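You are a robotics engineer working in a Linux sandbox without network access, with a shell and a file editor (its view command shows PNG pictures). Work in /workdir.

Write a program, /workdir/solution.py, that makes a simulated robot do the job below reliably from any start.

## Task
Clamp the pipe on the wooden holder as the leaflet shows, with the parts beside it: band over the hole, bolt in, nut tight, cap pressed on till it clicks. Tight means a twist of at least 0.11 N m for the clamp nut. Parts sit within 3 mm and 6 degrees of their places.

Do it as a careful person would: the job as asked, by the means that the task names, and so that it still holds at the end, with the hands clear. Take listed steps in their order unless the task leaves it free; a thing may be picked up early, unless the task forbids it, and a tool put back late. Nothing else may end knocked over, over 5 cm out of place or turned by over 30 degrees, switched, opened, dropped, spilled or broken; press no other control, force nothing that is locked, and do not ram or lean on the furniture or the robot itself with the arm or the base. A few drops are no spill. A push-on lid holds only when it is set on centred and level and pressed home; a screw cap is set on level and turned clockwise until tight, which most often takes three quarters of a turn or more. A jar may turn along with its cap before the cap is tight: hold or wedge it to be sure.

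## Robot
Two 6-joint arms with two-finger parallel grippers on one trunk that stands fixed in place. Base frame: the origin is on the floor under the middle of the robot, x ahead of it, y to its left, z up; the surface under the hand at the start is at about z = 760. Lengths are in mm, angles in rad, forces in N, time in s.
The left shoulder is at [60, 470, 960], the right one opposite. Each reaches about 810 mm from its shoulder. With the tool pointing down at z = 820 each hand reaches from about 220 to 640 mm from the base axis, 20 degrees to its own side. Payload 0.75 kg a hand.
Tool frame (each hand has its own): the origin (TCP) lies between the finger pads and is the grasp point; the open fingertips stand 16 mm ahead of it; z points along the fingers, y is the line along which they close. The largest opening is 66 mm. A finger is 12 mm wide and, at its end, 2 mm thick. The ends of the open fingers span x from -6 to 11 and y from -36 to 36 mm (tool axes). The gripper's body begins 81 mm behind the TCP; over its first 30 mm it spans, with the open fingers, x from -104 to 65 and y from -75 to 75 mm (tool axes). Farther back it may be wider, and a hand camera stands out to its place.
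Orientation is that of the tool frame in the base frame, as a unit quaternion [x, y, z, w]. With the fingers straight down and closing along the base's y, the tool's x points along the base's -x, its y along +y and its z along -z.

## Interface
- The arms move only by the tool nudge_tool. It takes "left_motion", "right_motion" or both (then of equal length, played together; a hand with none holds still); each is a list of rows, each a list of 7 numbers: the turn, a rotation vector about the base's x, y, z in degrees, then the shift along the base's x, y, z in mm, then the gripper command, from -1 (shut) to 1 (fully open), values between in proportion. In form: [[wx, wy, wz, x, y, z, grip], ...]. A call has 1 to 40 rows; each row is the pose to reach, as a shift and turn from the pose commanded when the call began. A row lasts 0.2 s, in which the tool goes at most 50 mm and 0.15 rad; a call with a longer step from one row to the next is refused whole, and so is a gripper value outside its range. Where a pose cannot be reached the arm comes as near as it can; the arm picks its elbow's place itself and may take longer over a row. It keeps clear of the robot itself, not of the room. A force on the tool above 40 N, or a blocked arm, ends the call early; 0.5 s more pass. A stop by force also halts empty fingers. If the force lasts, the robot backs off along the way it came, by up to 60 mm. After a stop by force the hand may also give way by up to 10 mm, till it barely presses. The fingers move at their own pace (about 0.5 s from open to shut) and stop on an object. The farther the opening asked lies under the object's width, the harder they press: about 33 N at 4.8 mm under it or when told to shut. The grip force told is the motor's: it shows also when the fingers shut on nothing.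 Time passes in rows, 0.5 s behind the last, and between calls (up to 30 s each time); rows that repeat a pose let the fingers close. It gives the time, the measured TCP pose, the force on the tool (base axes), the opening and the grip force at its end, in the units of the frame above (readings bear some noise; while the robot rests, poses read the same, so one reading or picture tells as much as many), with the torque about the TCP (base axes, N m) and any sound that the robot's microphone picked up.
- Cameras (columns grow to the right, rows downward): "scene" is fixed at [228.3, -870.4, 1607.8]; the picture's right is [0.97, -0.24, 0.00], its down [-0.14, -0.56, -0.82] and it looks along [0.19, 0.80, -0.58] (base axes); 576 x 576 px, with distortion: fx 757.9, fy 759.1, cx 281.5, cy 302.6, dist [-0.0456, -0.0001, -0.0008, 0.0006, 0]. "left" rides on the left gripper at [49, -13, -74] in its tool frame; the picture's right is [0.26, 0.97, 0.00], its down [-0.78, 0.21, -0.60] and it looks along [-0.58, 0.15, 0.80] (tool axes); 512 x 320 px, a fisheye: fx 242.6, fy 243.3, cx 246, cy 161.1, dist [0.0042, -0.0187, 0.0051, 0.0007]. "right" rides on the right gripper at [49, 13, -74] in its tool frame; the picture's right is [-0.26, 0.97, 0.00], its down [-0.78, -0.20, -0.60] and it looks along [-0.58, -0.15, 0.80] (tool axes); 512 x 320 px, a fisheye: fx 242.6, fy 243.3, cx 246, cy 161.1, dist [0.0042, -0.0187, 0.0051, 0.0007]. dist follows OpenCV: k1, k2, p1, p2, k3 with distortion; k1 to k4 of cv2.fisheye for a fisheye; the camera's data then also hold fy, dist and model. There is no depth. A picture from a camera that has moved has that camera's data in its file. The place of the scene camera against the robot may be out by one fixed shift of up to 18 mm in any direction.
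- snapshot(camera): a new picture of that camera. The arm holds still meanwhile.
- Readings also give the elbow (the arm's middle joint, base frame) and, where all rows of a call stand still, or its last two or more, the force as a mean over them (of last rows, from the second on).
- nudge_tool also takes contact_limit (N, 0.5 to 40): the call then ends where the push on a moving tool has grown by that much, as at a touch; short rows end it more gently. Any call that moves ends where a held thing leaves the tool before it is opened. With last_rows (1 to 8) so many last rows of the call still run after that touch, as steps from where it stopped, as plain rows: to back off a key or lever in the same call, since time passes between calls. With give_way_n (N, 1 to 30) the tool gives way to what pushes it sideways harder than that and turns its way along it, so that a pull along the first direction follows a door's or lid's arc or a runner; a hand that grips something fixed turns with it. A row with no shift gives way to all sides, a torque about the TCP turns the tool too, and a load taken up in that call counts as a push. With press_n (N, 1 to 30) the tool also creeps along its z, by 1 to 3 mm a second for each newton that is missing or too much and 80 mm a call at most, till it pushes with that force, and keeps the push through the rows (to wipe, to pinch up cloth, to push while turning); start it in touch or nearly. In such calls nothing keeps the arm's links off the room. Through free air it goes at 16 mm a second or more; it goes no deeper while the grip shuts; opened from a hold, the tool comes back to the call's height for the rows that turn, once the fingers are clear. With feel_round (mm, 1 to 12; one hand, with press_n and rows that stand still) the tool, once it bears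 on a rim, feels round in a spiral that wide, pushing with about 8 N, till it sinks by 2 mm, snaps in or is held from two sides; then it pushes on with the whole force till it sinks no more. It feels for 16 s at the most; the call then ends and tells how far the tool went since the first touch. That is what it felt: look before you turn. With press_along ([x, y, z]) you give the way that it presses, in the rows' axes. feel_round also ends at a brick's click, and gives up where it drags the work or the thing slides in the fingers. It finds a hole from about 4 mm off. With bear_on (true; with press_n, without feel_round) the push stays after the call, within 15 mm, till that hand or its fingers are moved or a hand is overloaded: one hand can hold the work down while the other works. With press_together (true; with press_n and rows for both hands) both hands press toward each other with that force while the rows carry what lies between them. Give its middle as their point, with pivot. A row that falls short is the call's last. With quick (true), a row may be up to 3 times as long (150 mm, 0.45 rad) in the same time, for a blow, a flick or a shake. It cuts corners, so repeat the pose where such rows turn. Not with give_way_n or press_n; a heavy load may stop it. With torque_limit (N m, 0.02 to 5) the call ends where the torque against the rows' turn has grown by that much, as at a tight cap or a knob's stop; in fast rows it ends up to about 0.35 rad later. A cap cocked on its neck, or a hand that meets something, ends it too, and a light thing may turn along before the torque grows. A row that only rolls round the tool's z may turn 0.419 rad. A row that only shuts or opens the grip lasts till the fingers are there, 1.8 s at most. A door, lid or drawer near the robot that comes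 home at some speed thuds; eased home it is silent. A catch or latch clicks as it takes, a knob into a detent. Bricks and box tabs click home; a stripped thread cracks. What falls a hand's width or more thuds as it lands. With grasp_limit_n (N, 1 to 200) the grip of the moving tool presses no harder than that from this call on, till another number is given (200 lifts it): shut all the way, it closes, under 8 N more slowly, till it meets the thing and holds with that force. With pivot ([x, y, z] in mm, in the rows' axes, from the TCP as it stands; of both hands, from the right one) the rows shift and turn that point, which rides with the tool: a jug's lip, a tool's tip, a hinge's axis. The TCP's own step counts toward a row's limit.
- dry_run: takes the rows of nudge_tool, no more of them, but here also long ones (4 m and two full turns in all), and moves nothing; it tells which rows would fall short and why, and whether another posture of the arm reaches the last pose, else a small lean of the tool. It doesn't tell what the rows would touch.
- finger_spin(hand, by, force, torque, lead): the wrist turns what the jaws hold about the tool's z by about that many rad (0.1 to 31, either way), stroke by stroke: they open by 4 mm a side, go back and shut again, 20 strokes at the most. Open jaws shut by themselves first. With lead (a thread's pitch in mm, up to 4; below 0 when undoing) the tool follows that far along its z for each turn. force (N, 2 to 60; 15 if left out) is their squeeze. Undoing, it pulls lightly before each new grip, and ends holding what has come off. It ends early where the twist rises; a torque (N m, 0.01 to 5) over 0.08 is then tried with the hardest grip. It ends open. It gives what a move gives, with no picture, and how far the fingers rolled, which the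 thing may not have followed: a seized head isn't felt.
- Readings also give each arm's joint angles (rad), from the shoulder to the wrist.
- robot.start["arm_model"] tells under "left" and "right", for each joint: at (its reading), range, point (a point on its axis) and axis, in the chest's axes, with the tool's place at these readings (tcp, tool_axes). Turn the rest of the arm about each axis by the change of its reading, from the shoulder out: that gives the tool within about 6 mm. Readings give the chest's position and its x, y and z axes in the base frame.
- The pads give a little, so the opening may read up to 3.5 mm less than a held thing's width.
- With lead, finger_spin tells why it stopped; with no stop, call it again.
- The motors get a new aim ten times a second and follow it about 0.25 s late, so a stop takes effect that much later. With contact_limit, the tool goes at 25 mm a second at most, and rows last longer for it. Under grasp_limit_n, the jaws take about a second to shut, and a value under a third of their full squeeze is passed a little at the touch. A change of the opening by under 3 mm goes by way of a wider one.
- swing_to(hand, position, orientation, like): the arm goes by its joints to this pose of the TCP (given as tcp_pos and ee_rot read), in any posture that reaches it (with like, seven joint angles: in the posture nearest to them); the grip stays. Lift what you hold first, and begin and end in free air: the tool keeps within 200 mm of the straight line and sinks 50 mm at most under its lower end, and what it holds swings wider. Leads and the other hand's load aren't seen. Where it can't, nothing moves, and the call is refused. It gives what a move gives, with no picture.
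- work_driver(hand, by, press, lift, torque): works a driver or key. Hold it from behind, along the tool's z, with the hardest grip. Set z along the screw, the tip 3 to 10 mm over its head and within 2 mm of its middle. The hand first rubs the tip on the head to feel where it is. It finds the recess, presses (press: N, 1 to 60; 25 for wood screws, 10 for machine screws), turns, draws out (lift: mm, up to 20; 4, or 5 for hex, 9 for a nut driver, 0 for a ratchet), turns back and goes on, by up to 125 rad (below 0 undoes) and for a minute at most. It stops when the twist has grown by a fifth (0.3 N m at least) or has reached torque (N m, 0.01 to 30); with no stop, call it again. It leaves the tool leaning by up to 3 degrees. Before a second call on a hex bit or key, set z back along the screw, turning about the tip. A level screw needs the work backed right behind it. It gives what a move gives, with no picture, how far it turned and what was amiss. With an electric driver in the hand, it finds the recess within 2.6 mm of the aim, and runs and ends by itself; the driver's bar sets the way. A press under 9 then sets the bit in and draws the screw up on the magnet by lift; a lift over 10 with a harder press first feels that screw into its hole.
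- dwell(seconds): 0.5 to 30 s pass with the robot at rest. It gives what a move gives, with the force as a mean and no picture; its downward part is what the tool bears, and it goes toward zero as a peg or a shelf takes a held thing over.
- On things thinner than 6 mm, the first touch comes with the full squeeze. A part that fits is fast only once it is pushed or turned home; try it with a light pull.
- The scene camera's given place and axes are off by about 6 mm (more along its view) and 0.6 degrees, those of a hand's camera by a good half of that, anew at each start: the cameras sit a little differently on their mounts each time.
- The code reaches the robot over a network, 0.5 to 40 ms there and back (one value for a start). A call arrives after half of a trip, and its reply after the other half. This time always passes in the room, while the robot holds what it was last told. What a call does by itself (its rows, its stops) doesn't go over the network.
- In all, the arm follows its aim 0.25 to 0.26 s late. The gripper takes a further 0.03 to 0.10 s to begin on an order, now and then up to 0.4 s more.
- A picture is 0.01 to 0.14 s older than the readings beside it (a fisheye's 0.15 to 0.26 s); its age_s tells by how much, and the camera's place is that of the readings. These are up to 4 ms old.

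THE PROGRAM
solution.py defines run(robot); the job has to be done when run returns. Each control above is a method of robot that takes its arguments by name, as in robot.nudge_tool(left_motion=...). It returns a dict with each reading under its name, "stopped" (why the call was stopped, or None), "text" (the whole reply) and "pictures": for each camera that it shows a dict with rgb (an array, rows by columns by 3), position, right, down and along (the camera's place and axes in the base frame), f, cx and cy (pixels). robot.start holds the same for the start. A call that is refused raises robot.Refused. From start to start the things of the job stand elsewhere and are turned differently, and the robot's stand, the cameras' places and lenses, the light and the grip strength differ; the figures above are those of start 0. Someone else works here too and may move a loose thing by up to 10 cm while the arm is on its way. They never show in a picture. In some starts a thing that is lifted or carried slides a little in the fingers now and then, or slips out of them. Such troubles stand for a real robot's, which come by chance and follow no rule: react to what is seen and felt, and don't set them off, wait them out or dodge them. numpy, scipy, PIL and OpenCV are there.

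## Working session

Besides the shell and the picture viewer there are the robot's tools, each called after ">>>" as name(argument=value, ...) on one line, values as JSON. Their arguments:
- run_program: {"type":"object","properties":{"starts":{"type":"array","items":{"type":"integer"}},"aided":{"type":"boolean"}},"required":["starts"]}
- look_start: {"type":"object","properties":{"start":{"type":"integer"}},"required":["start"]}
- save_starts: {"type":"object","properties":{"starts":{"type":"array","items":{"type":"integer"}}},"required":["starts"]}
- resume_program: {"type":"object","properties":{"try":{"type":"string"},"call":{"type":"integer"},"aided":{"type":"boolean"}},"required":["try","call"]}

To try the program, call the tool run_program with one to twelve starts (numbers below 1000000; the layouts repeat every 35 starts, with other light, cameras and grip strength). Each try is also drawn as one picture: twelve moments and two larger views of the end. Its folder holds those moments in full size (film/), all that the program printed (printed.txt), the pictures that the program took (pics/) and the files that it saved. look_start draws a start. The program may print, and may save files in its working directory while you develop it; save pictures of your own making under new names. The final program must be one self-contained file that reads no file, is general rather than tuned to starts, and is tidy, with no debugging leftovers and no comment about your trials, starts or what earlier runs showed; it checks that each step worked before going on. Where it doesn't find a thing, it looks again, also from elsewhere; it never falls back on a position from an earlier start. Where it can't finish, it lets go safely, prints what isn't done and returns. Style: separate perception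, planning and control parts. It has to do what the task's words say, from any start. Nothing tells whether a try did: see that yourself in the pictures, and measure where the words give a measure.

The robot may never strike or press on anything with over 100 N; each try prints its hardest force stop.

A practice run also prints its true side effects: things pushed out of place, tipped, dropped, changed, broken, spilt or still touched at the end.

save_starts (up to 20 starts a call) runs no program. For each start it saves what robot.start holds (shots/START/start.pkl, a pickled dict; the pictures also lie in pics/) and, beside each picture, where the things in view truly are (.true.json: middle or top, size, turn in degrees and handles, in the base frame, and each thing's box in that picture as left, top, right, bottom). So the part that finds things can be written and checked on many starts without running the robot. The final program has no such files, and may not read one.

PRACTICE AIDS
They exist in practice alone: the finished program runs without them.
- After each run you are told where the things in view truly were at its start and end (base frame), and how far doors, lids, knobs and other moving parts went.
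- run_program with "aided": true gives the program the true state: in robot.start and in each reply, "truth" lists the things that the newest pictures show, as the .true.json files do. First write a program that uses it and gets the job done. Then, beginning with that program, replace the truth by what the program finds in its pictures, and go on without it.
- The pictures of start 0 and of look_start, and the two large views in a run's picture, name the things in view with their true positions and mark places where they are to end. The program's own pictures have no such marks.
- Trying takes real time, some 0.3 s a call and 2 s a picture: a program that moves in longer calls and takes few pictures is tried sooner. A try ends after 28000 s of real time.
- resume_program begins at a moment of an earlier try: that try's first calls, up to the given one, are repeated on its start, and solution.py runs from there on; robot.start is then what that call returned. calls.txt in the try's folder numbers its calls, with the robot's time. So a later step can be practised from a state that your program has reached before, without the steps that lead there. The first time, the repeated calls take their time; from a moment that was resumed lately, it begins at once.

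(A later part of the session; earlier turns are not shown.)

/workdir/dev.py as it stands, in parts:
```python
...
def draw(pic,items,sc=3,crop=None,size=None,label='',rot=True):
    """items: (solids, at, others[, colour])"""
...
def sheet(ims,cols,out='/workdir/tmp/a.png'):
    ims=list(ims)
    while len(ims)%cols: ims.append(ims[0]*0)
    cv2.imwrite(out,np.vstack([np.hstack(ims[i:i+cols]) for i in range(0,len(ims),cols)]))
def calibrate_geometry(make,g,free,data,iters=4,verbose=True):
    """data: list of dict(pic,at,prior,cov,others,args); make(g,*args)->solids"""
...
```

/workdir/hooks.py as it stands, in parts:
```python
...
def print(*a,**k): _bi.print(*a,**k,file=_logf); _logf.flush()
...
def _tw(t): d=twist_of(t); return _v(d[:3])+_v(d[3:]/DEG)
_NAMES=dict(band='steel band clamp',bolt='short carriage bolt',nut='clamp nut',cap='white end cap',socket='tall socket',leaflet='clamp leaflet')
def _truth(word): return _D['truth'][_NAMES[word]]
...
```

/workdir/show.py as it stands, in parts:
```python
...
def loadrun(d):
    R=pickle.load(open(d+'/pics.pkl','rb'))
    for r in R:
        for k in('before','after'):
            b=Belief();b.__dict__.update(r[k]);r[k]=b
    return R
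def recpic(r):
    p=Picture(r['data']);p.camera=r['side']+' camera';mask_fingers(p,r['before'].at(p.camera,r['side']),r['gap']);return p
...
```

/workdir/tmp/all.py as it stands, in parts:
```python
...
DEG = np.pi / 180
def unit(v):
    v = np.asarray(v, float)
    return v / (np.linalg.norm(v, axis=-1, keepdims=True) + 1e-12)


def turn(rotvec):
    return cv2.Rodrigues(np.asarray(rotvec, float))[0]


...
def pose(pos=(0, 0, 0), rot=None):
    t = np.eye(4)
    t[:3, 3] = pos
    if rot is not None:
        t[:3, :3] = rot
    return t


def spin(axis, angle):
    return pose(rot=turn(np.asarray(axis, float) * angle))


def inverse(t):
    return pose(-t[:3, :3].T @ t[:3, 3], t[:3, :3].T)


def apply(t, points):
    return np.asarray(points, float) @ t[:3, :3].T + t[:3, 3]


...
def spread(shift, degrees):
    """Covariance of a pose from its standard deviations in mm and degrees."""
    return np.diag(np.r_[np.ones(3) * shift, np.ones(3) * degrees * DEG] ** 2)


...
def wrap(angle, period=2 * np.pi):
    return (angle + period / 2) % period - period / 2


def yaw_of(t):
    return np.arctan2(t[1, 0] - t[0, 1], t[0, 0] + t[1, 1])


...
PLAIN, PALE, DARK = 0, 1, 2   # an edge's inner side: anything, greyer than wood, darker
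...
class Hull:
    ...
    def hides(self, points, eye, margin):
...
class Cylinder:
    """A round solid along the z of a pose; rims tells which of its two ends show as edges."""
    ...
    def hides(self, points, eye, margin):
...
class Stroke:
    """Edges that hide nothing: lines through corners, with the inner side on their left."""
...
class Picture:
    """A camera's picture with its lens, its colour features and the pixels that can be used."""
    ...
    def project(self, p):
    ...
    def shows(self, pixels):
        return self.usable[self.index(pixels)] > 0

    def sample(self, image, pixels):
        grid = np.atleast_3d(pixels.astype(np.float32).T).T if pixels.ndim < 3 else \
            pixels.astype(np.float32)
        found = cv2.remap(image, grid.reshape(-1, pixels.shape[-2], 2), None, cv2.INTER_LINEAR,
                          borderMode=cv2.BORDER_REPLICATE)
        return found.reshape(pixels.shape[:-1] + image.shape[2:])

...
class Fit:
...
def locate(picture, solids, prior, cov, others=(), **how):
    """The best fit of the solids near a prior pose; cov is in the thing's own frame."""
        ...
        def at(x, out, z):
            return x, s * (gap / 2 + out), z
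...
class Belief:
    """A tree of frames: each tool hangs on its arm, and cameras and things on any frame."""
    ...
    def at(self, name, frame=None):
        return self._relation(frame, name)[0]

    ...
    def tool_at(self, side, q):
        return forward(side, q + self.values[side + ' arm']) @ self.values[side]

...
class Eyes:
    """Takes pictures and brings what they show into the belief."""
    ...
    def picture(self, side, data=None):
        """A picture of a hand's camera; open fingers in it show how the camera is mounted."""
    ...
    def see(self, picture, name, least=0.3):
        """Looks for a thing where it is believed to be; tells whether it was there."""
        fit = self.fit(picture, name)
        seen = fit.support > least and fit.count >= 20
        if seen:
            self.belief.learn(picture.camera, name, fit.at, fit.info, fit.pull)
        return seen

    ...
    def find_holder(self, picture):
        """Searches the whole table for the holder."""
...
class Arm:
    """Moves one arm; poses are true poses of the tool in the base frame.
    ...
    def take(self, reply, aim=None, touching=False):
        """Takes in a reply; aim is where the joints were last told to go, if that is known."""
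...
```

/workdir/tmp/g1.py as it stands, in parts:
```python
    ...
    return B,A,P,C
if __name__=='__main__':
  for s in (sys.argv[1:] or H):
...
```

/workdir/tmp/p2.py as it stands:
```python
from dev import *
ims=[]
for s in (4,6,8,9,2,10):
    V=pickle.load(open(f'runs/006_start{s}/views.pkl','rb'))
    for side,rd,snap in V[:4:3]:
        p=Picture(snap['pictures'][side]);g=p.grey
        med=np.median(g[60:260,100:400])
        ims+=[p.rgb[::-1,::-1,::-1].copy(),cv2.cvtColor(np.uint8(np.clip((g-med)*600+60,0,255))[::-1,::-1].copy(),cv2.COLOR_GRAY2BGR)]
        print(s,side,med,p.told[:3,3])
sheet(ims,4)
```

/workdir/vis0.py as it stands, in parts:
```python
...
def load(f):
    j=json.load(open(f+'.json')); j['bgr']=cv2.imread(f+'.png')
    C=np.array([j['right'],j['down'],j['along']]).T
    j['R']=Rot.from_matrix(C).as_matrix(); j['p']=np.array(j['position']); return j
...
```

View /workdir/tmp/a.png

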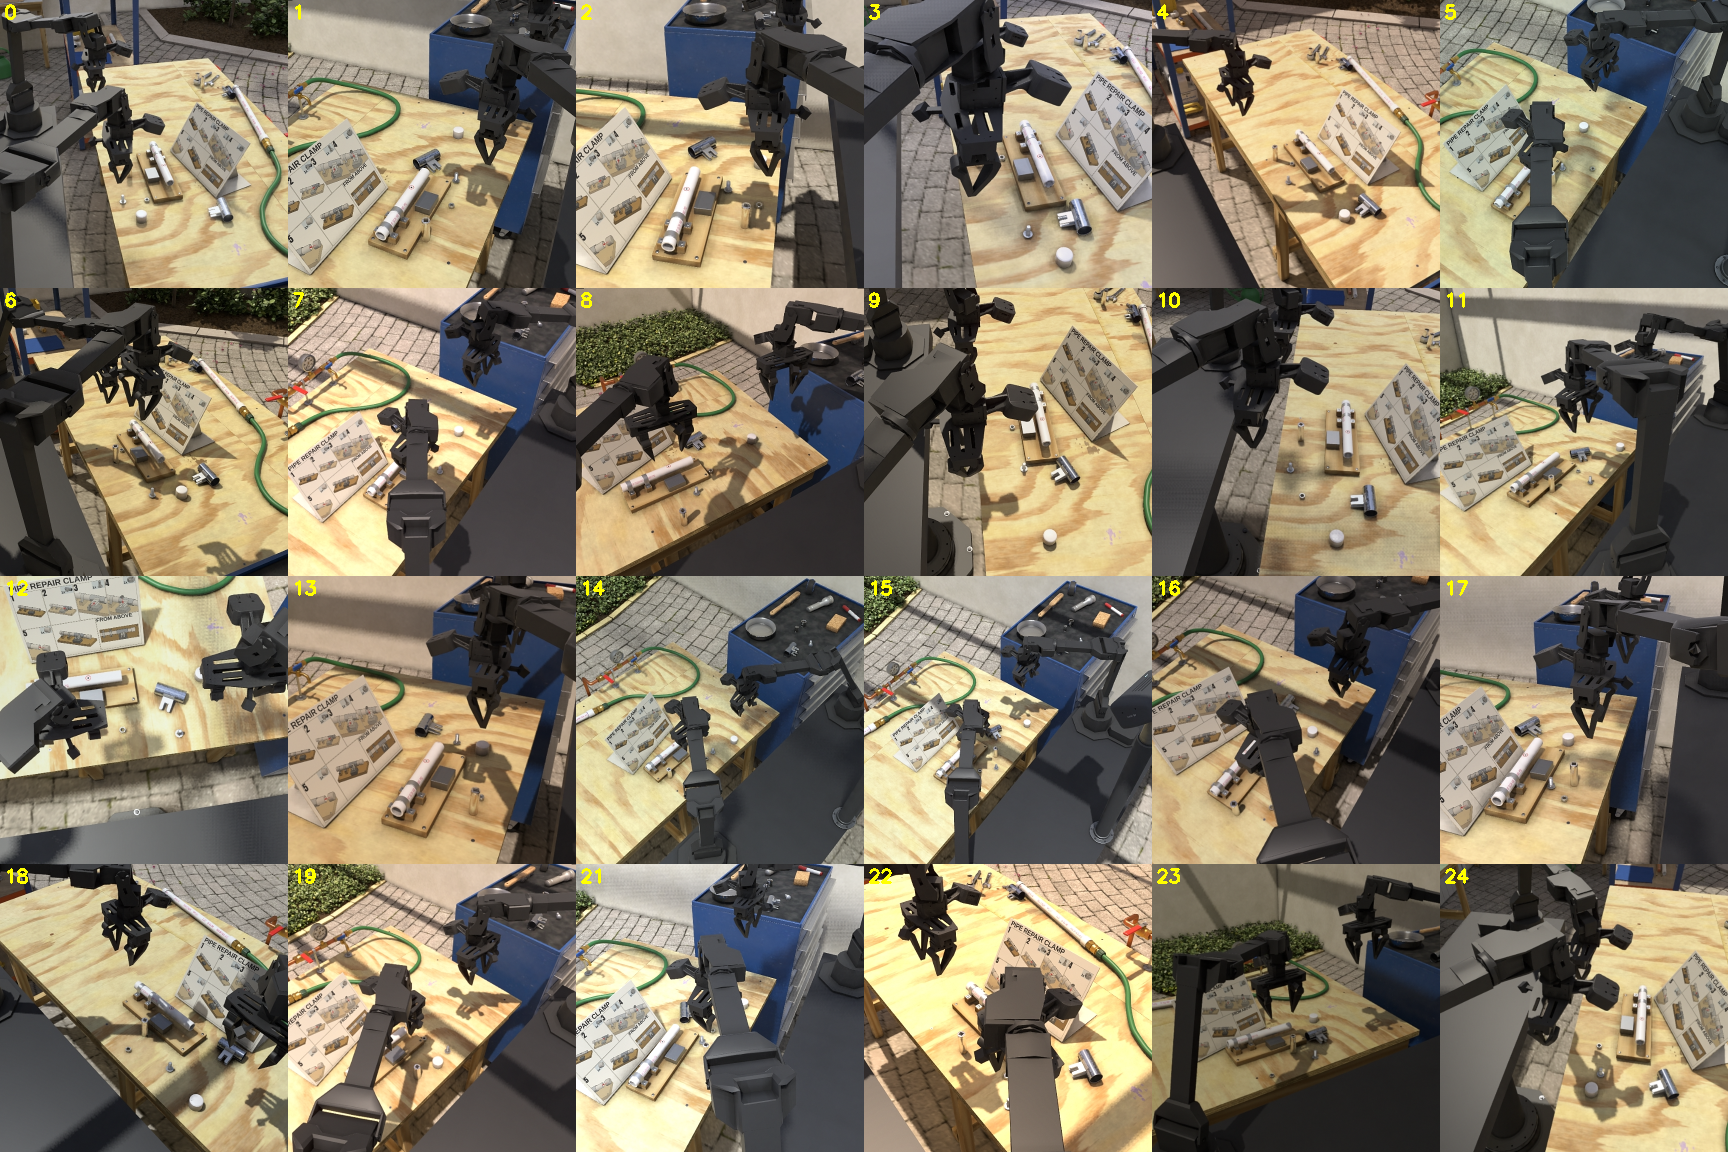

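```bash
cd /workdir; cat > py <<'E'
#!/bin/bash
export OMP_NUM_THREADS=1 PYTHONPATH=$PYTHONPATH:/workdir
exec python3 "$@"
E
chmod +x py; ./py tmp/p2.py
```

```text
4 right -0.090744376 [ 340.2 -159.4 1052.4]
4 left -0.11827515 [ 437.9   57.2 1026.2]
6 right -0.15294981 [ 339.6 -162.6 1053.2]
6 left -0.058511652 [ 439.7   59.1 1039.9]
8 right -0.15250847 [ 340.5 -162.7 1052. ]
8 left -0.06367552 [ 442.    60.6 1041. ]
9 right -0.1463016 [ 339.  -157.3 1058.4]
9 left -0.10913849 [ 437.9   59.4 1044.9]
2 right -0.14841235 [ 340.7 -160.7 1051.6]
2 left -0.10719339 [ 441.1   57.6 1039.5]
10 right -0.12499631 [ 340.  -157.9 1057.9]
10 left -0.11530131 [ 439.4   58.7 1042.2]
```

View /workdir/tmp/a.png

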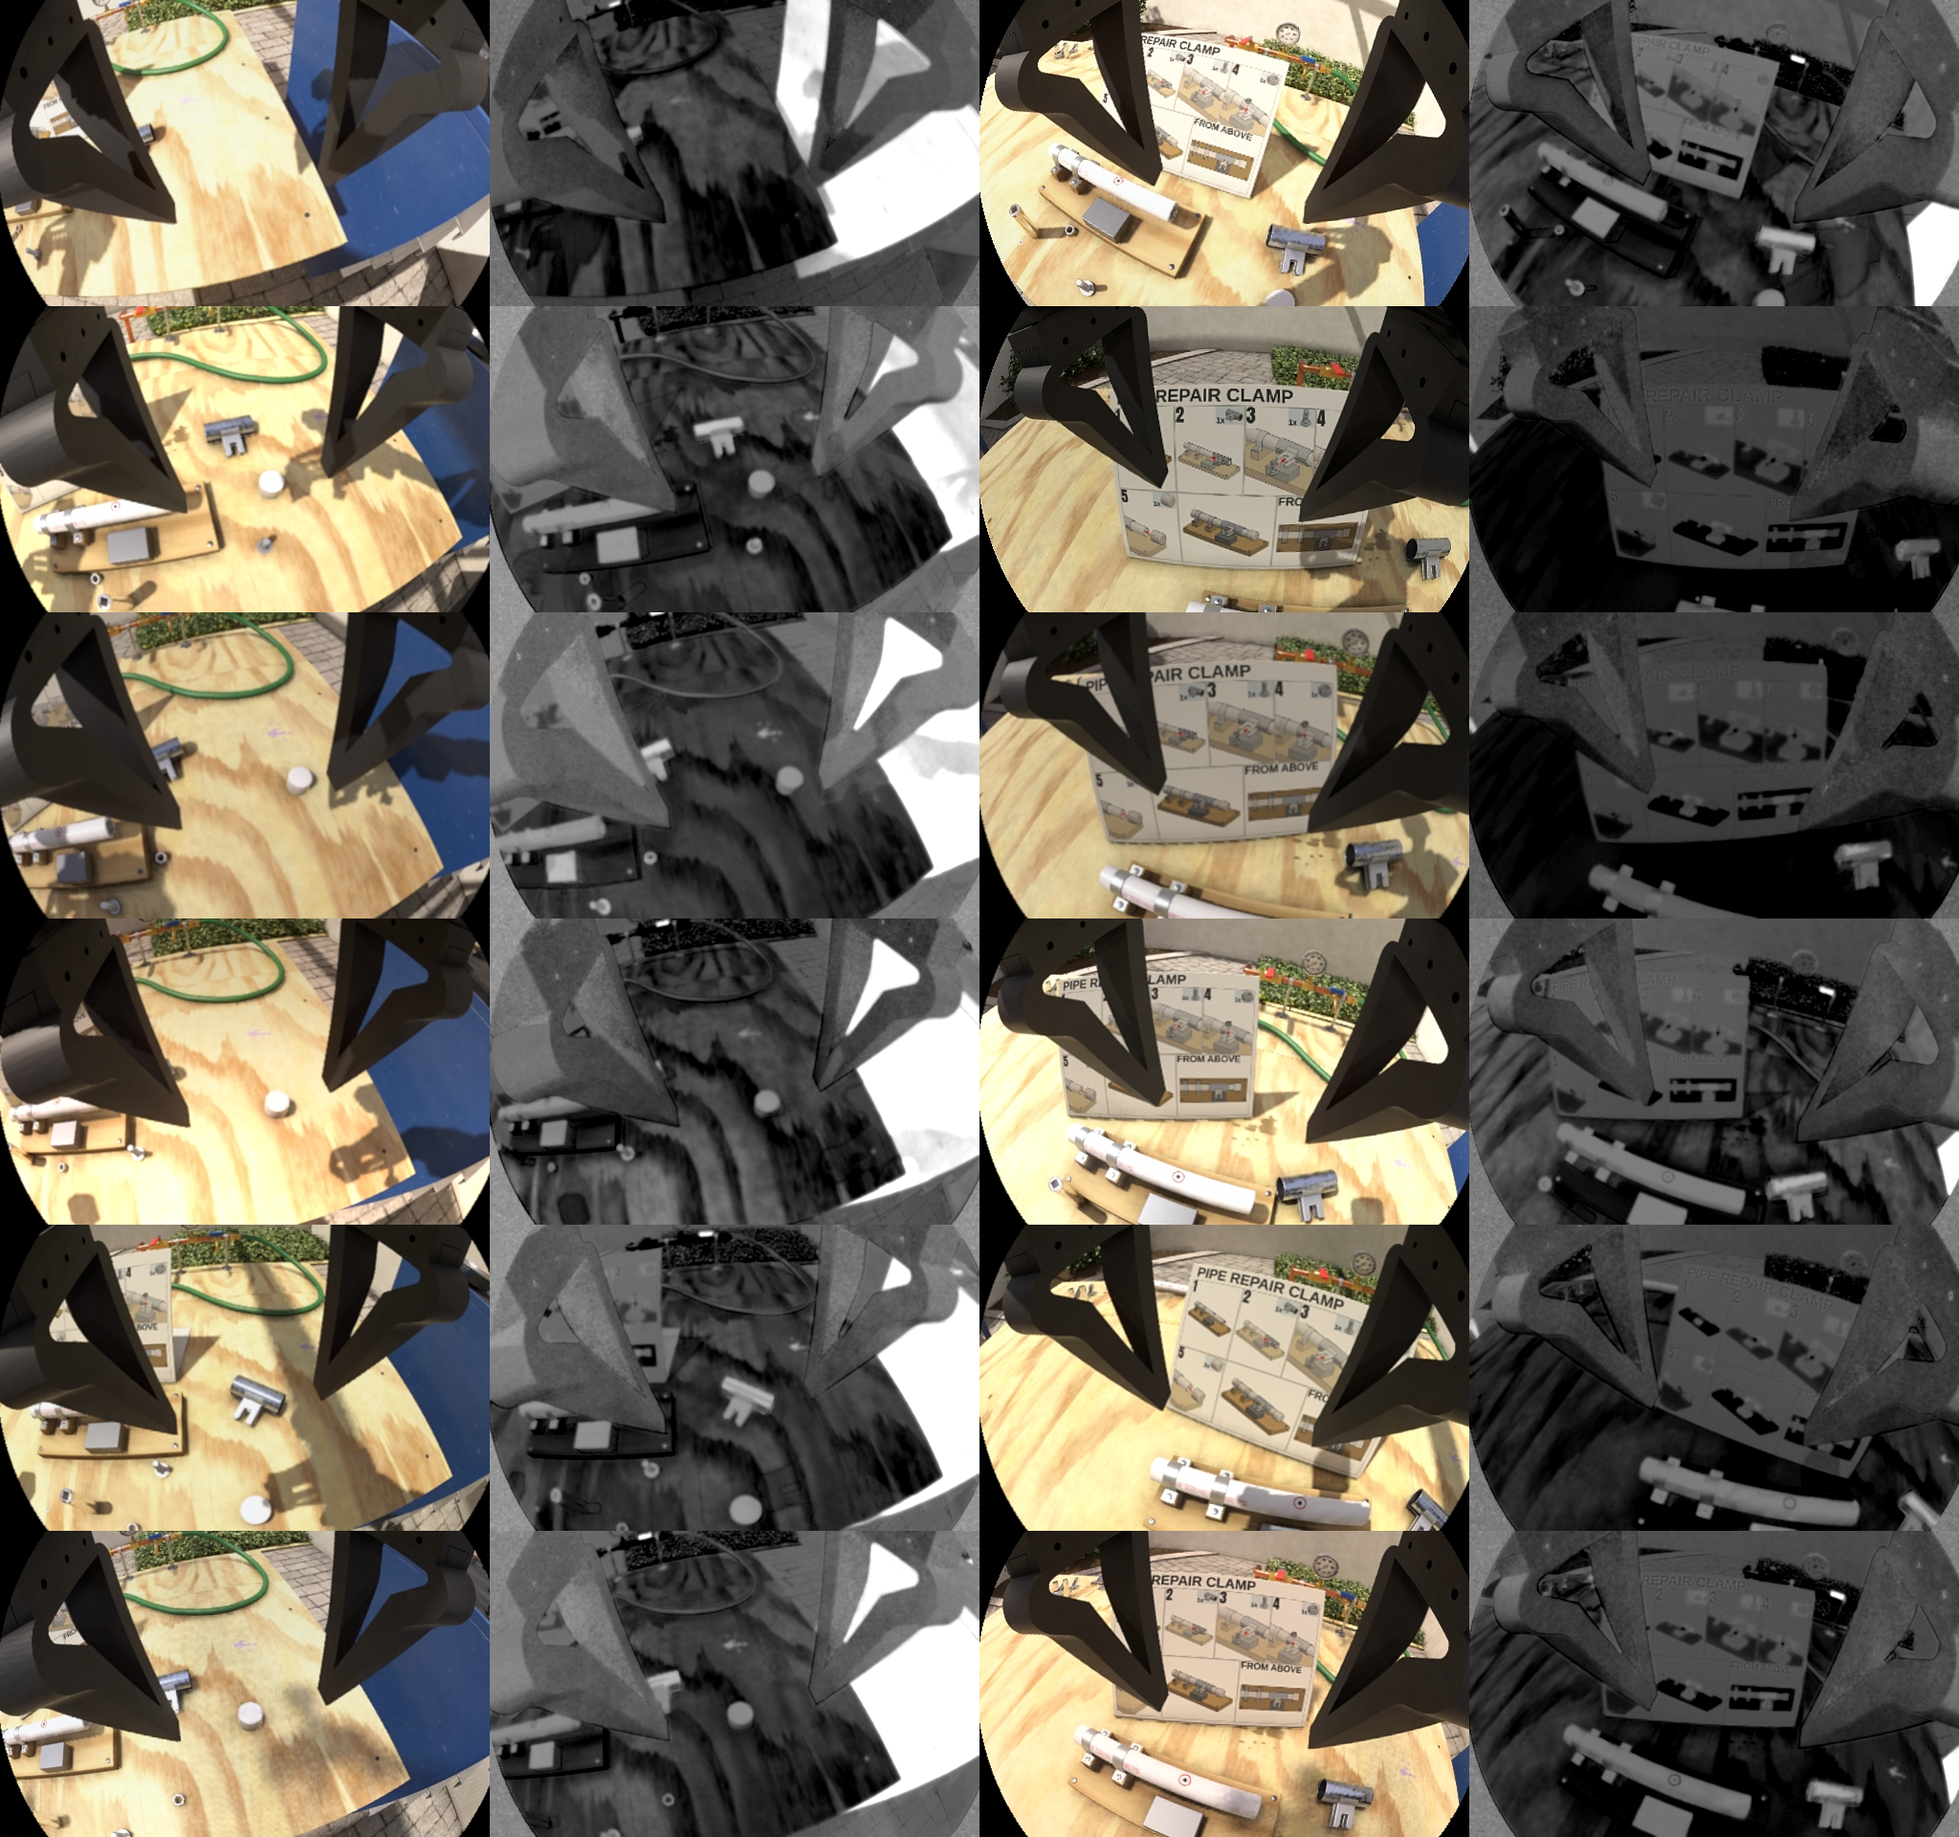

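```bash
cd /workdir; cat > tmp/p3.py <<'E'
from show import *
ims=[]
for d in ('017_start33','017_start6','016_start33','016_start6'):
    R=[r for r in loadrun('runs/'+d) if 'bolt' in r['fits']][:7]
    for r in R[:7]:
        p=recpic(r);at=r['after'].at('bolt',p.camera);c=p.project(apply(at,[0,0,10]))
        ims.append(draw(p,[],4.5,c,(250,250),'%d %s d%.0f'%(r['no'],r['side'],np.linalg.norm(at[:3,3]))))
sheet(ims,7)
E
./py tmp/p3.py
```

```text
(no output)
```

View /workdir/tmp/a.png

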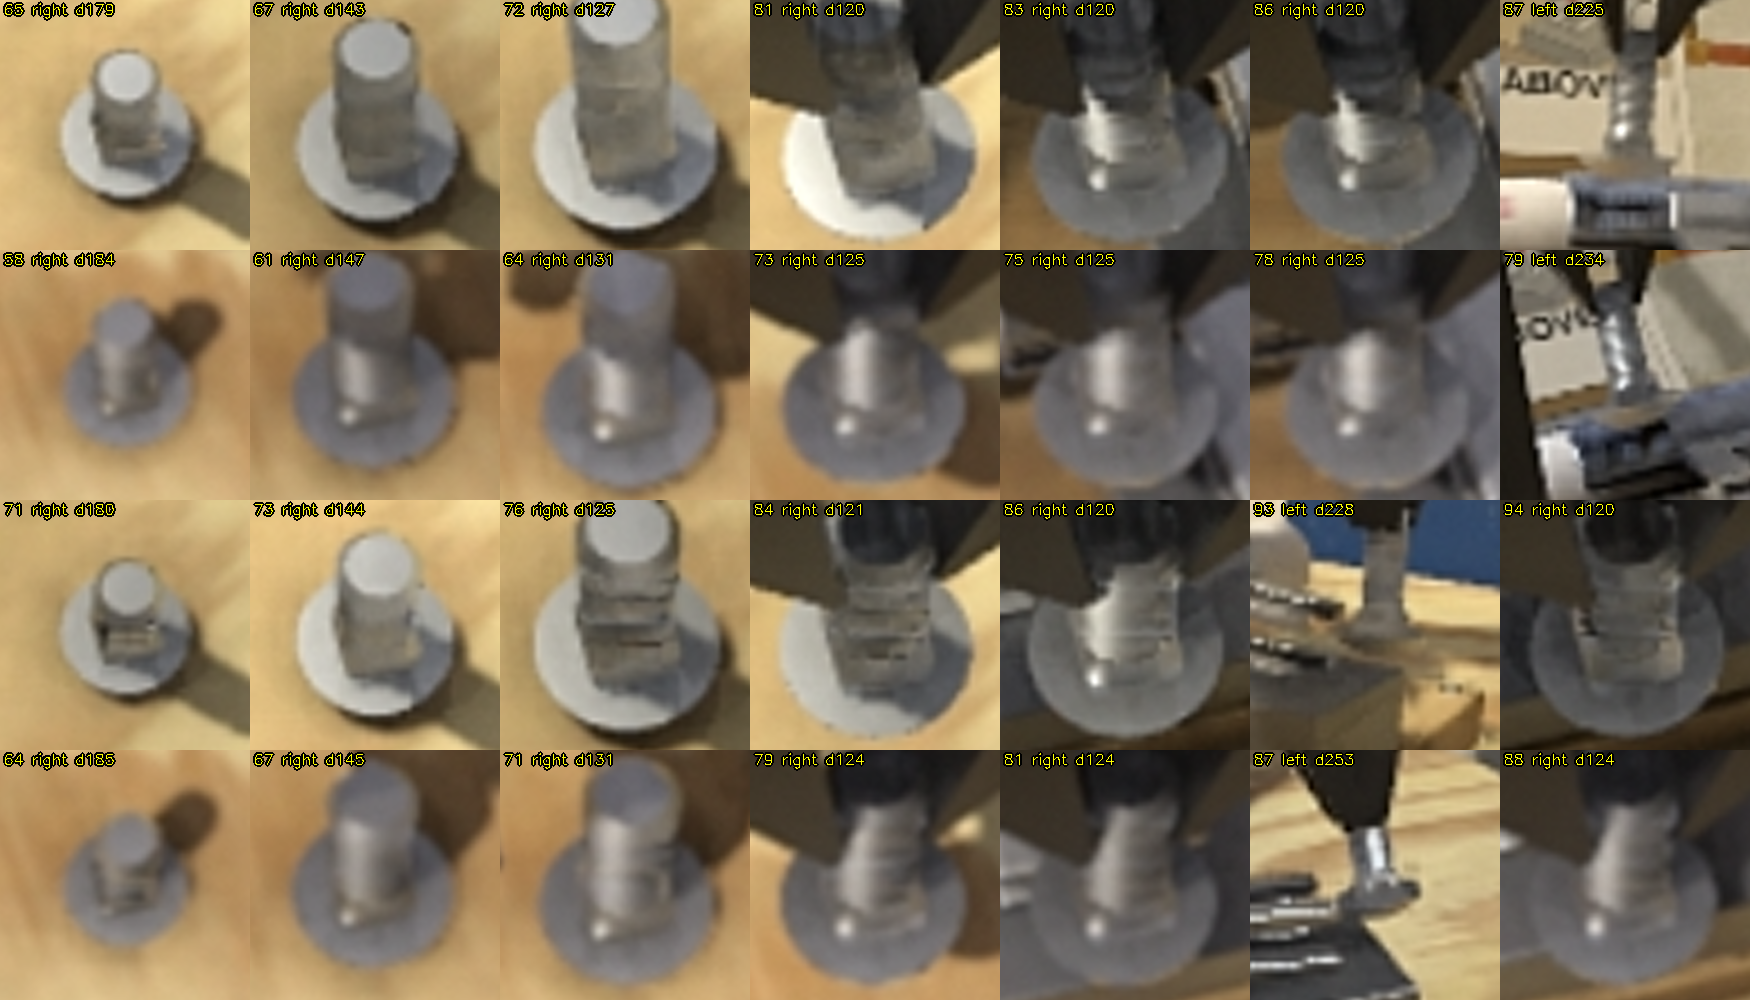

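```bash
cd /workdir; cat > tmp/p4.py <<'E'
from show import *
def neck_turn(picture,at,show=None):
    g=np.arange(-8.4,8.5,0.4);u,v=np.meshgrid(g,g)
    pts=np.c_[u.ravel(),v.ravel(),np.full(u.size,5.0)]
    eye=inverse(at)[:3,3]
    px=picture.project(apply(at,pts))
    lean=(eye[:2]/(eye[2]-5))
    shank=Cylinder(4.0,5,30).hides(pts,eye,0)
    keep=(np.hypot(pts[:,0],pts[:,1])<8.4)&picture.shows(px)&~shank&(pts[:,:2]@unit(eye[:2])>-3)
    if keep.sum()<150: return None
    f=picture.sample(picture.features,px[keep]);p=pts[keep,:2]
    f=f*(WL,1,1);f=f-f.mean(0)
    best=[]
    ang=np.arange(-45,45,2.5)*DEG
    offs=np.array(list(itertools.product(np.arange(-.8,.81,.4),repeat=2)))
    for a in ang:
        r=turn(Z*a)[:2,:2]
        q=(p[None]-offs[:,None])
        d=np.min([np.abs((q+h*lean)@r).max(-1) for h in (0,2.5,5)],0)-4.8
        d=np.minimum(d,np.min([np.linalg.norm(q+h*lean,axis=-1) for h in (5,8,12,17)],0)-4.7)
        m=np.tanh(-d/BL);m=m-m.mean(1,keepdims=True);m/=np.linalg.norm(m,axis=1,keepdims=True)
        c=m@f
        best.append((((c**2).sum(1)/(f**2).sum())-0.02*(offs**2).sum(1)).max())
    best=np.array(best)
    c=(best*np.exp(4j*ang)).mean()
    k=best.argmax();a,b,cc=best[k-1],best[k],best[(k+1)%len(best)]
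    return (ang[k]+2.5*DEG*.5*(cc-a)/(2*b-a-cc))/DEG,np.angle(c)/4/DEG,best.max(),best.max()-best.min()
D=[]
for d in sorted(glob.glob('runs/01[67]_*')):
    if not os.path.exists(d+'/pics.pkl'): continue
    for r in [r for r in loadrun(d) if 'bolt' in r['fits']][:6]:
        B=r['after'];t=r['truth'].get('short carriage bolt')
        if r['fits']['bolt'].support<.3: continue
        D.append((d,r,recpic(r),r['fits']['bolt'].at,wrap(t['yaw']*DEG-yaw_of(B.at(r['side']+' camera')@r['fits']['bolt'].at),np.pi/2)/DEG))
for WL,BL in((0,.7),(.15,.7),(.4,.7),(.15,1.1)):
    print(WL,BL);t0=time.time()
    for d,r,p,at,tr in D:
        o=neck_turn(p,at)
        if o: print('  ',d[5:],r['no'],'%.0f'%np.linalg.norm(at[:3,3]),'err %.1f %.1f  r2 %.2f %.2f'%(o[0]-tr,o[1]-tr,o[2],o[3]),end=';')
    print(time.time()-t0)
E
./py tmp/p4.py
```

```text
Traceback (most recent call last):
  File "/workdir/tmp/p4.py", line 33, in <module>
    if r['fits']['bolt'].support<.3: continue
       ^^^^^^^^^^^^^^^^^^^^^^^^^
AttributeError: 'dict' object has no attribute 'support'
```

```bash
cd /workdir; sed -i "s/r\['fits'\]\['bolt'\]\.support/r['fits']['bolt']['support']/; s/r\['fits'\]\['bolt'\]\.at/r['fits']['bolt']['at']/g" tmp/p4.py; ./py tmp/p4.py | tr ';' '\n' | awk '{printf "%s%s", $0, (NR%3?" |":"\n")}'
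```

```text
0 0.7 |   016_start32 83 188 err 1.2 3.6  r2 0.69 0.37 |   016_start33 71 180 err 1.5 6.1  r2 0.69 0.35
   016_start33 73 144 err 1.0 4.0  r2 0.72 0.35 |   016_start33 76 125 err 4.6 10.8  r2 0.52 0.28 |   016_start33 84 121 err 34.1 24.0  r2 0.41 0.17
   016_start33 86 120 err -10.9 -5.1  r2 0.44 0.21 |   016_start6 64 185 err -8.3 -7.1  r2 0.82 0.39 |   016_start6 67 145 err -2.6 -1.6  r2 0.83 0.26
   016_start6 71 131 err -2.9 -2.7  r2 0.85 0.32 |   016_start6 79 124 err -3.9 -3.3  r2 0.72 0.30 |   016_start6 87 253 err 41.5 42.0  r2 0.29 0.06
   016_start9 89 181 err 1.5 -0.5  r2 0.71 0.14 |   016_start9 93 147 err 4.4 11.6  r2 0.73 0.18 |   016_start9 100 131 err 18.4 16.7  r2 0.54 0.20
   016_start9 109 127 err 27.8 23.0  r2 0.49 0.13 |   016_start9 111 128 err 15.9 19.5  r2 0.36 0.17 |   016_start9 124 179 err 3.8 6.6  r2 0.59 0.25
   017_start33 65 179 err -0.8 6.1  r2 0.62 0.24 |   017_start33 67 143 err 8.9 15.6  r2 0.54 0.14 |   017_start33 72 127 err 16.0 20.0  r2 0.52 0.20
   017_start33 81 120 err 8.5 15.7  r2 0.45 0.11 |   017_start33 83 120 err -1.8 0.8  r2 0.58 0.18 |   017_start33 86 120 err -9.0 -8.1  r2 0.65 0.20
   017_start6 58 184 err -6.3 -7.8  r2 0.84 0.29 |   017_start6 61 146 err 0.2 0.9  r2 0.83 0.28 |   017_start6 64 131 err 1.7 2.6  r2 0.84 0.26
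8.224862813949585 |0.15 0.7 |   016_start32 83 188 err -0.5 3.2  r2 0.62 0.33
   016_start33 71 180 err 1.6 5.7  r2 0.61 0.31 |   016_start33 73 144 err -1.7 3.2  r2 0.61 0.28 |   016_start33 76 125 err 4.6 9.6  r2 0.41 0.21
   016_start33 84 121 err 33.6 23.8  r2 0.29 0.11 |   016_start33 86 120 err -4.8 -4.1  r2 0.39 0.21 |   016_start6 64 185 err -8.2 -7.0  r2 0.79 0.35
   016_start6 67 145 err -2.5 -1.7  r2 0.79 0.24 |   016_start6 71 131 err -3.0 -2.8  r2 0.79 0.29 |   016_start6 79 124 err -3.7 -3.2  r2 0.65 0.27
   016_start6 87 253 err 41.6 42.1  r2 0.29 0.06 |   016_start9 89 181 err -0.2 -1.6  r2 0.63 0.14 |   016_start9 93 147 err 4.8 8.3  r2 0.63 0.13
   016_start9 100 131 err 4.8 12.8  r2 0.36 0.12 |   016_start9 109 127 err 17.6 20.1  r2 0.29 0.07 |   016_start9 111 128 err 20.3 20.1  r2 0.28 0.13
   016_start9 124 179 err 5.2 4.6  r2 0.39 0.20 |   017_start33 65 179 err 1.5 5.4  r2 0.54 0.20 |   017_start33 67 143 err 8.5 14.7  r2 0.44 0.11
   017_start33 72 127 err 15.5 18.8  r2 0.44 0.16 |   017_start33 81 120 err 3.7 12.5  r2 0.35 0.08 |   017_start33 83 120 err -2.3 0.5  r2 0.51 0.17
   017_start33 86 120 err -9.2 -8.0  r2 0.59 0.18 |   017_start6 58 184 err -6.0 -7.7  r2 0.81 0.27 |   017_start6 61 146 err 0.4 1.0  r2 0.80 0.26
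   017_start6 64 131 err 1.7 2.7  r2 0.81 0.25 |8.18800663948059 |0.4 0.7
   016_start32 83 188 err 1.4 1.0  r2 0.42 0.14 |   016_start33 71 180 err 3.2 5.6  r2 0.41 0.17 |   016_start33 73 144 err 0.1 0.5  r2 0.40 0.15
   016_start33 76 125 err 10.5 11.4  r2 0.30 0.08 |   016_start33 84 121 err 12.5 8.6  r2 0.26 0.07 |   016_start33 86 120 err -0.3 -1.5  r2 0.28 0.20
   016_start6 64 185 err -6.7 -5.1  r2 0.67 0.16 |   016_start6 67 145 err -1.9 -1.9  r2 0.62 0.16 |   016_start6 71 131 err -2.7 -3.2  r2 0.55 0.17
   016_start6 79 124 err -5.2 -3.3  r2 0.42 0.18 |   016_start6 87 253 err 41.8 42.4  r2 0.27 0.05 |   016_start9 89 181 err 0.1 -2.9  r2 0.52 0.15
   016_start9 93 147 err 1.1 -3.1  r2 0.48 0.11 |   016_start9 100 131 err 2.3 3.3  r2 0.35 0.09 |   016_start9 109 127 err 5.1 2.6  r2 0.35 0.13
   016_start9 111 128 err 28.1 28.9  r2 0.18 0.12 |   016_start9 124 179 err 1.9 2.8  r2 0.36 0.07 |   017_start33 65 179 err 1.1 1.5  r2 0.40 0.12
   017_start33 67 143 err 4.5 1.4  r2 0.33 0.09 |   017_start33 72 127 err 5.8 4.3  r2 0.30 0.05 |   017_start33 81 120 err 9.7 5.6  r2 0.31 0.08
   017_start33 83 120 err 1.1 -0.2  r2 0.33 0.15 |   017_start33 86 120 err -4.4 -7.4  r2 0.40 0.13 |   017_start6 58 184 err -3.8 -7.2  r2 0.68 0.16
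   017_start6 61 146 err 1.5 1.8  r2 0.64 0.19 |   017_start6 64 131 err 1.6 3.1  r2 0.64 0.19 |8.524025678634644
0.15 1.1 |   016_start32 83 188 err 1.5 3.3  r2 0.62 0.33 |   016_start33 71 180 err 2.2 5.9  r2 0.62 0.29
   016_start33 73 144 err 1.0 3.8  r2 0.61 0.26 |   016_start33 76 125 err 5.1 12.0  r2 0.41 0.20 |   016_start33 84 121 err 34.6 25.5  r2 0.32 0.14
   016_start33 86 120 err -6.0 -4.4  r2 0.37 0.19 |   016_start6 64 185 err -8.9 -7.2  r2 0.81 0.35 |   016_start6 67 145 err -3.6 -2.4  r2 0.80 0.25
   016_start6 71 131 err -3.6 -3.8  r2 0.80 0.29 |   016_start6 79 124 err -5.2 -4.6  r2 0.66 0.28 |   016_start6 87 253 err 41.9 42.6  r2 0.33 0.07
   016_start9 89 181 err -0.6 -2.4  r2 0.65 0.14 |   016_start9 93 147 err 4.9 7.7  r2 0.63 0.12 |   016_start9 100 131 err 15.0 15.0  r2 0.36 0.11
   016_start9 109 127 err 29.4 24.5  r2 0.31 0.08 |   016_start9 111 128 err 22.2 21.9  r2 0.29 0.14 |   016_start9 124 179 err 4.8 4.7  r2 0.40 0.20
   017_start33 65 179 err -0.7 6.0  r2 0.54 0.18 |   017_start33 67 143 err 10.5 18.5  r2 0.46 0.11 |   017_start33 72 127 err 16.8 21.6  r2 0.46 0.16
   017_start33 81 120 err 16.7 17.2  r2 0.35 0.07 |   017_start33 83 120 err -3.8 -0.6  r2 0.51 0.17 |   017_start33 86 120 err -11.0 -8.9  r2 0.60 0.19
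   017_start6 58 184 err -6.1 -7.6  r2 0.83 0.28 |   017_start6 61 146 err -0.6 -0.3  r2 0.81 0.27 |   017_start6 64 131 err 1.2 2.0  r2 0.81 0.24
8.3295156955719 |
```

```bash
cd /workdir; cat > tmp/p5.py <<'E'
from show import *
ANG=np.arange(-45,45,2.0)*DEG
def neck_scores(picture,at):
    eye=inverse(at)[:3,3]
    offs=np.array([(a,b,0) for a in np.arange(-.75,.76,.25) for b in np.arange(-.75,.76,.25)])
    size=np.linalg.norm(eye)/picture.focal[0]
    out=[]
    for a in ANG:
        P=[];N=[];W=[]
        for k in range(4):
            n=turn(Z*(a+k*np.pi/2))@X;t=np.cross(Z,n)
            facing=n@unit(eye-4.8*n-5*Z)
            z=5 if facing>0 else 10
            if facing<-0.1: continue
            s=np.linspace(-4.3,4.3,9)
            P.append(HALF*n+s[:,None]*t+5*Z);N.append(np.tile(n,(9,1)));W.append(np.full(9,1.0))
        P,N,W=np.vstack(P),np.vstack(N),np.concatenate(W)
        pts=P[None]+offs[:,None]
        o,i=(picture.project(apply(at,pts+s*D_*size*N)) for s in (1,-1))
        ch=picture.sample(picture.features,o)-picture.sample(picture.features,i)
        c=np.maximum(WS*np.linalg.norm(ch,axis=-1)+ch[...,1],0)
        c=c/(c+SAT)*picture.shows(o)
        out.append((c@W/W.sum()-PR*(offs**2).sum(1)).max())
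    return np.array(out)
def peak(s):
    k=s.argmax();a,b,c=s[k-1],s[k],s[(k+1)%len(s)]
    return (ANG[k]+2*DEG*.5*(c-a)/(2*b-a-c))/DEG
D=[]
for d in sorted(glob.glob('runs/01[67]_*')):
    if not os.path.exists(d+'/pics.pkl'): continue
    for r in [r for r in loadrun(d) if 'bolt' in r['fits']][:4]:
        B=r['after'];t=r['truth'].get('short carriage bolt');f=r['fits']['bolt']
        if f['support']<.3: continue
        tr=wrap(t['yaw']*DEG-yaw_of(B.at(r['side']+' camera')@f['at']),np.pi/2)
        D.append((d,r,recpic(r),f['at']@spin(Z,tr)))
for HALF,D_,WS,SAT,PR in((4.8,1.2,.3,.05,.05),(4.8,1.2,0,.05,.05),(4.8,1.2,1,.1,.05),(4.8,.8,.3,.05,.05),(4.8,1.8,.3,.08,.05),(4.8,1.2,.3,.05,.2),(4.8,1.2,.3,.2,.03)):
    t0=time.time();G={}
    for d,r,p,at in D: G.setdefault(d,[]).append(neck_scores(p,at))
    print(HALF,D_,WS,SAT,PR,' | '.join(' '.join('%.0f'%peak(s) for s in v)+' => %.1f'%peak(sum(v)) for v in G.values()),'%.1fs'%(time.time()-t0))
E
./py tmp/p5.py
```

```text
4.8 1.2 0.3 0.05 0.05 4 => 4.1 | 4 -2 -0 19 => 3.7 | -2 -9 -3 -14 => -13.4 | 2 1 -0 1 => 1.6 | 2 -1 2 9 => 1.8 | -11 -8 -0 => -9.5 1.8s
4.8 1.2 0 0.05 0.05 -16 => -15.7 | 4 -2 -1 -32 => 3.4 | -2 9 0 -32 => -0.3 | 2 2 -8 -10 => 1.8 | 2 -2 -6 -22 => 2.2 | -8 -6 4 => -5.2 1.4s
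4.8 1.2 1 0.1 0.05 4 => 3.8 | 4 0 -0 19 => 4.0 | 2 -12 -12 -14 => -13.3 | 2 1 -1 0 => 1.5 | 2 -1 2 15 => 1.7 | -14 -14 -11 => -12.5 1.5s
4.8 0.8 0.3 0.05 0.05 4 => 3.9 | 4 -2 -1 16 => 3.6 | -2 -10 -2 -15 => -13.8 | 2 1 -0 1 => 1.7 | 2 -1 2 2 => 1.7 | -12 -9 -0 => -9.6 1.7s
4.8 1.8 0.3 0.08 0.05 -16 => -15.7 | 4 -2 0 17 => 4.5 | 1 -7 -3 -14 => -13.3 | 2 2 -0 5 => 1.9 | 2 -1 3 17 => 8.2 | -8 -7 -10 => -9.4 1.7s
4.8 1.2 0.3 0.05 0.2 3 => 3.4 | 4 -1 -1 18 => 3.6 | -2 -6 -3 -13 => -2.1 | 2 1 1 1 => 1.7 | 2 -1 1 11 => 1.7 | -11 -8 1 => -9.4 1.7s
4.8 1.2 0.3 0.2 0.03 4 => 4.2 | 4 -2 0 15 => 3.5 | -2 -9 -3 -14 => -13.5 | 2 1 -1 1 => 1.6 | 2 -1 2 9 => 1.7 | -11 -10 -0 => -9.7 1.6s
```

```bash
cd /workdir
cat > tmp/s0.py <<'E'
"""survey data -> calibrated pictures (tmp/survey.pkl)"""
from dev import *
out={}
for s in range(12):
    V=pickle.load(open(f'runs/006_start{s}/views.pkl','rb'))
    B=Belief();A={}
    class R: pass
    for side,rd,snap in V:
        if side not in A:
            r=R();r.start=dict(rd,pictures=snap['pictures']);A[side]=Arm(r,B,side)
    E=Eyes(None,B,A);P=[];T={}
    for side,rd,snap in V[::-1]:
        A[side].take(rd);p=E.picture(side,snap['pictures'][side]);p.q=A[side].q
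        for t in snap['truth']: T[t['name']]=t
        if 'holder' not in B.slots: E.find_holder(p)
        else: E.see(p,'holder')
        P.append(p)
    for p in P:
        p.at=B.tool_at(p.side,p.q)@B.at(p.camera,p.side);p._maps={}
    out[s]=([p.__dict__ for p in P],B.__dict__,T);print(s,'holder' in B.slots and B.at('holder')[:3,3])
pickle.dump(out,open('tmp/survey.pkl','wb'))
E
time ./py tmp/s0.py; cat holder_true.json | head -c 600
```

```text
0 [516.05 114.3  759.98]
1 [512.7  112.5  759.97]
2 [509.39   3.48 759.97]
3 [509.   111.42 759.97]
4 [560.66 214.92 760.06]
5 [467.35   9.81 760.01]
6 [461.12 -41.85 759.98]
7 [472.58  10.04 760.  ]
8 [468.2   49.81 760.01]
9 [507.03 104.84 760.  ]
10 [509.72 108.33 760.  ]
11 [514.78 211.07 760.02]
{"0": [517.3, 109.7], "1": [517.3, 109.7], "2": [517.3, 9.700000000000003], "3": [517.3, 109.7], "4": [567.3, 209.7], "5": [467.29999999999995, 9.700000000000003], "6": [467.29999999999995, -40.3], "7": [467.29999999999995, 9.700000000000003], "8": [467.29999999999995, 59.7], "9": [517.3, 109.7], "10": [517.3, 109.7], "11": [517.3, 209.7], "12": [517.3, 59.7], "13": [467.29999999999995, 59.7], "14": [517.3, 209.7], "15": [467.29999999999995, 9.700000000000003], "16": [517.3, 109.7], "17": [517.3, 59.7], "18": [467.29999999999995, 109.7], "19": [467.29999999999995, 9.700000000000003], "21": [51
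real	0m38.762s
user	0m33.249s
sys	0m5.278s
```

```bash
cd /workdir; cat > tmp/s1.py <<'E'
from dev import *
S=pickle.load(open('tmp/survey.pkl','rb'))
def pics(s):
    o=[]
    for d in S[s][0]:
        p=Picture.__new__(Picture);p.__dict__.update(d);o.append(p)
    return o
def make(g):
    at=pose((g['x0'],0,g['z0']))@spin(Y,g['lean']*DEG)@pose(rot=np.array([-Y,Z,-X]).T)
    w,h=g['w'],g['h']
    def line(pts,kind,**k): return Stroke(apply(at,[(*p,0) for p in pts]),at[:3,2],kind,12,**k)
    return [line([(-w,0),(w,0),(w,h),(-w,h),(-w,0)],PALE),line([(-w+10,g['m']),(w-10,g['m'])],PLAIN,weight=.5)]
if __name__=='__main__':
    g=dict(x0=-73,z0=2,lean=27,w=149,h=209,m=88)
    data=[]
    for s in S:
        t=S[s][2].get('clamp leaflet')
        if not t: continue
        if s==0: print(t)
        H=json.load(open('holder_true.json'))[str(s)];B=Belief();B.__dict__.update(S[s][1])
        at=B.at('holder')@pose((*np.subtract(t['centre'][:2],H),0))@spin(Z,(t['yaw']+90)*DEG)
        for p in pics(s):
            if p.side=='left':
                pr=inverse(p.at)@at;cov=spread([3,3,2],[.6,.6,1])
                f=locate(p,make(g),pr,cov);data.append(dict(pic=p,at=f.at,prior=pr,cov=cov))
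    g=calibrate_geometry(make,g,['x0','z0','lean','w','h'],data)
    sheet([draw(d['pic'],[(make(g),d['at'],())],1,label='%.2f'%d['fit'].support) for d in data[:9]],3)
E
./py tmp/s1.py
```

```text
{'name': 'clamp leaflet', 'centre': [693.0, 138.0, 854.0], 'size': [300.0, 148.0, 187.0], 'yaw': -77.0, 'tilt': 0, 'foot_top_z': [760.0, 947.0]}
0 sup 0.500 step 2.16
1 sup 0.522 step 1.02
2 sup 0.531 step 0.18
3 sup 0.532 step 0.13
x0=-71.89(0.73) z0=2.27(0.75) lean=30.14(0.32) w=151.00(0.46) h=212.49(0.56)
```

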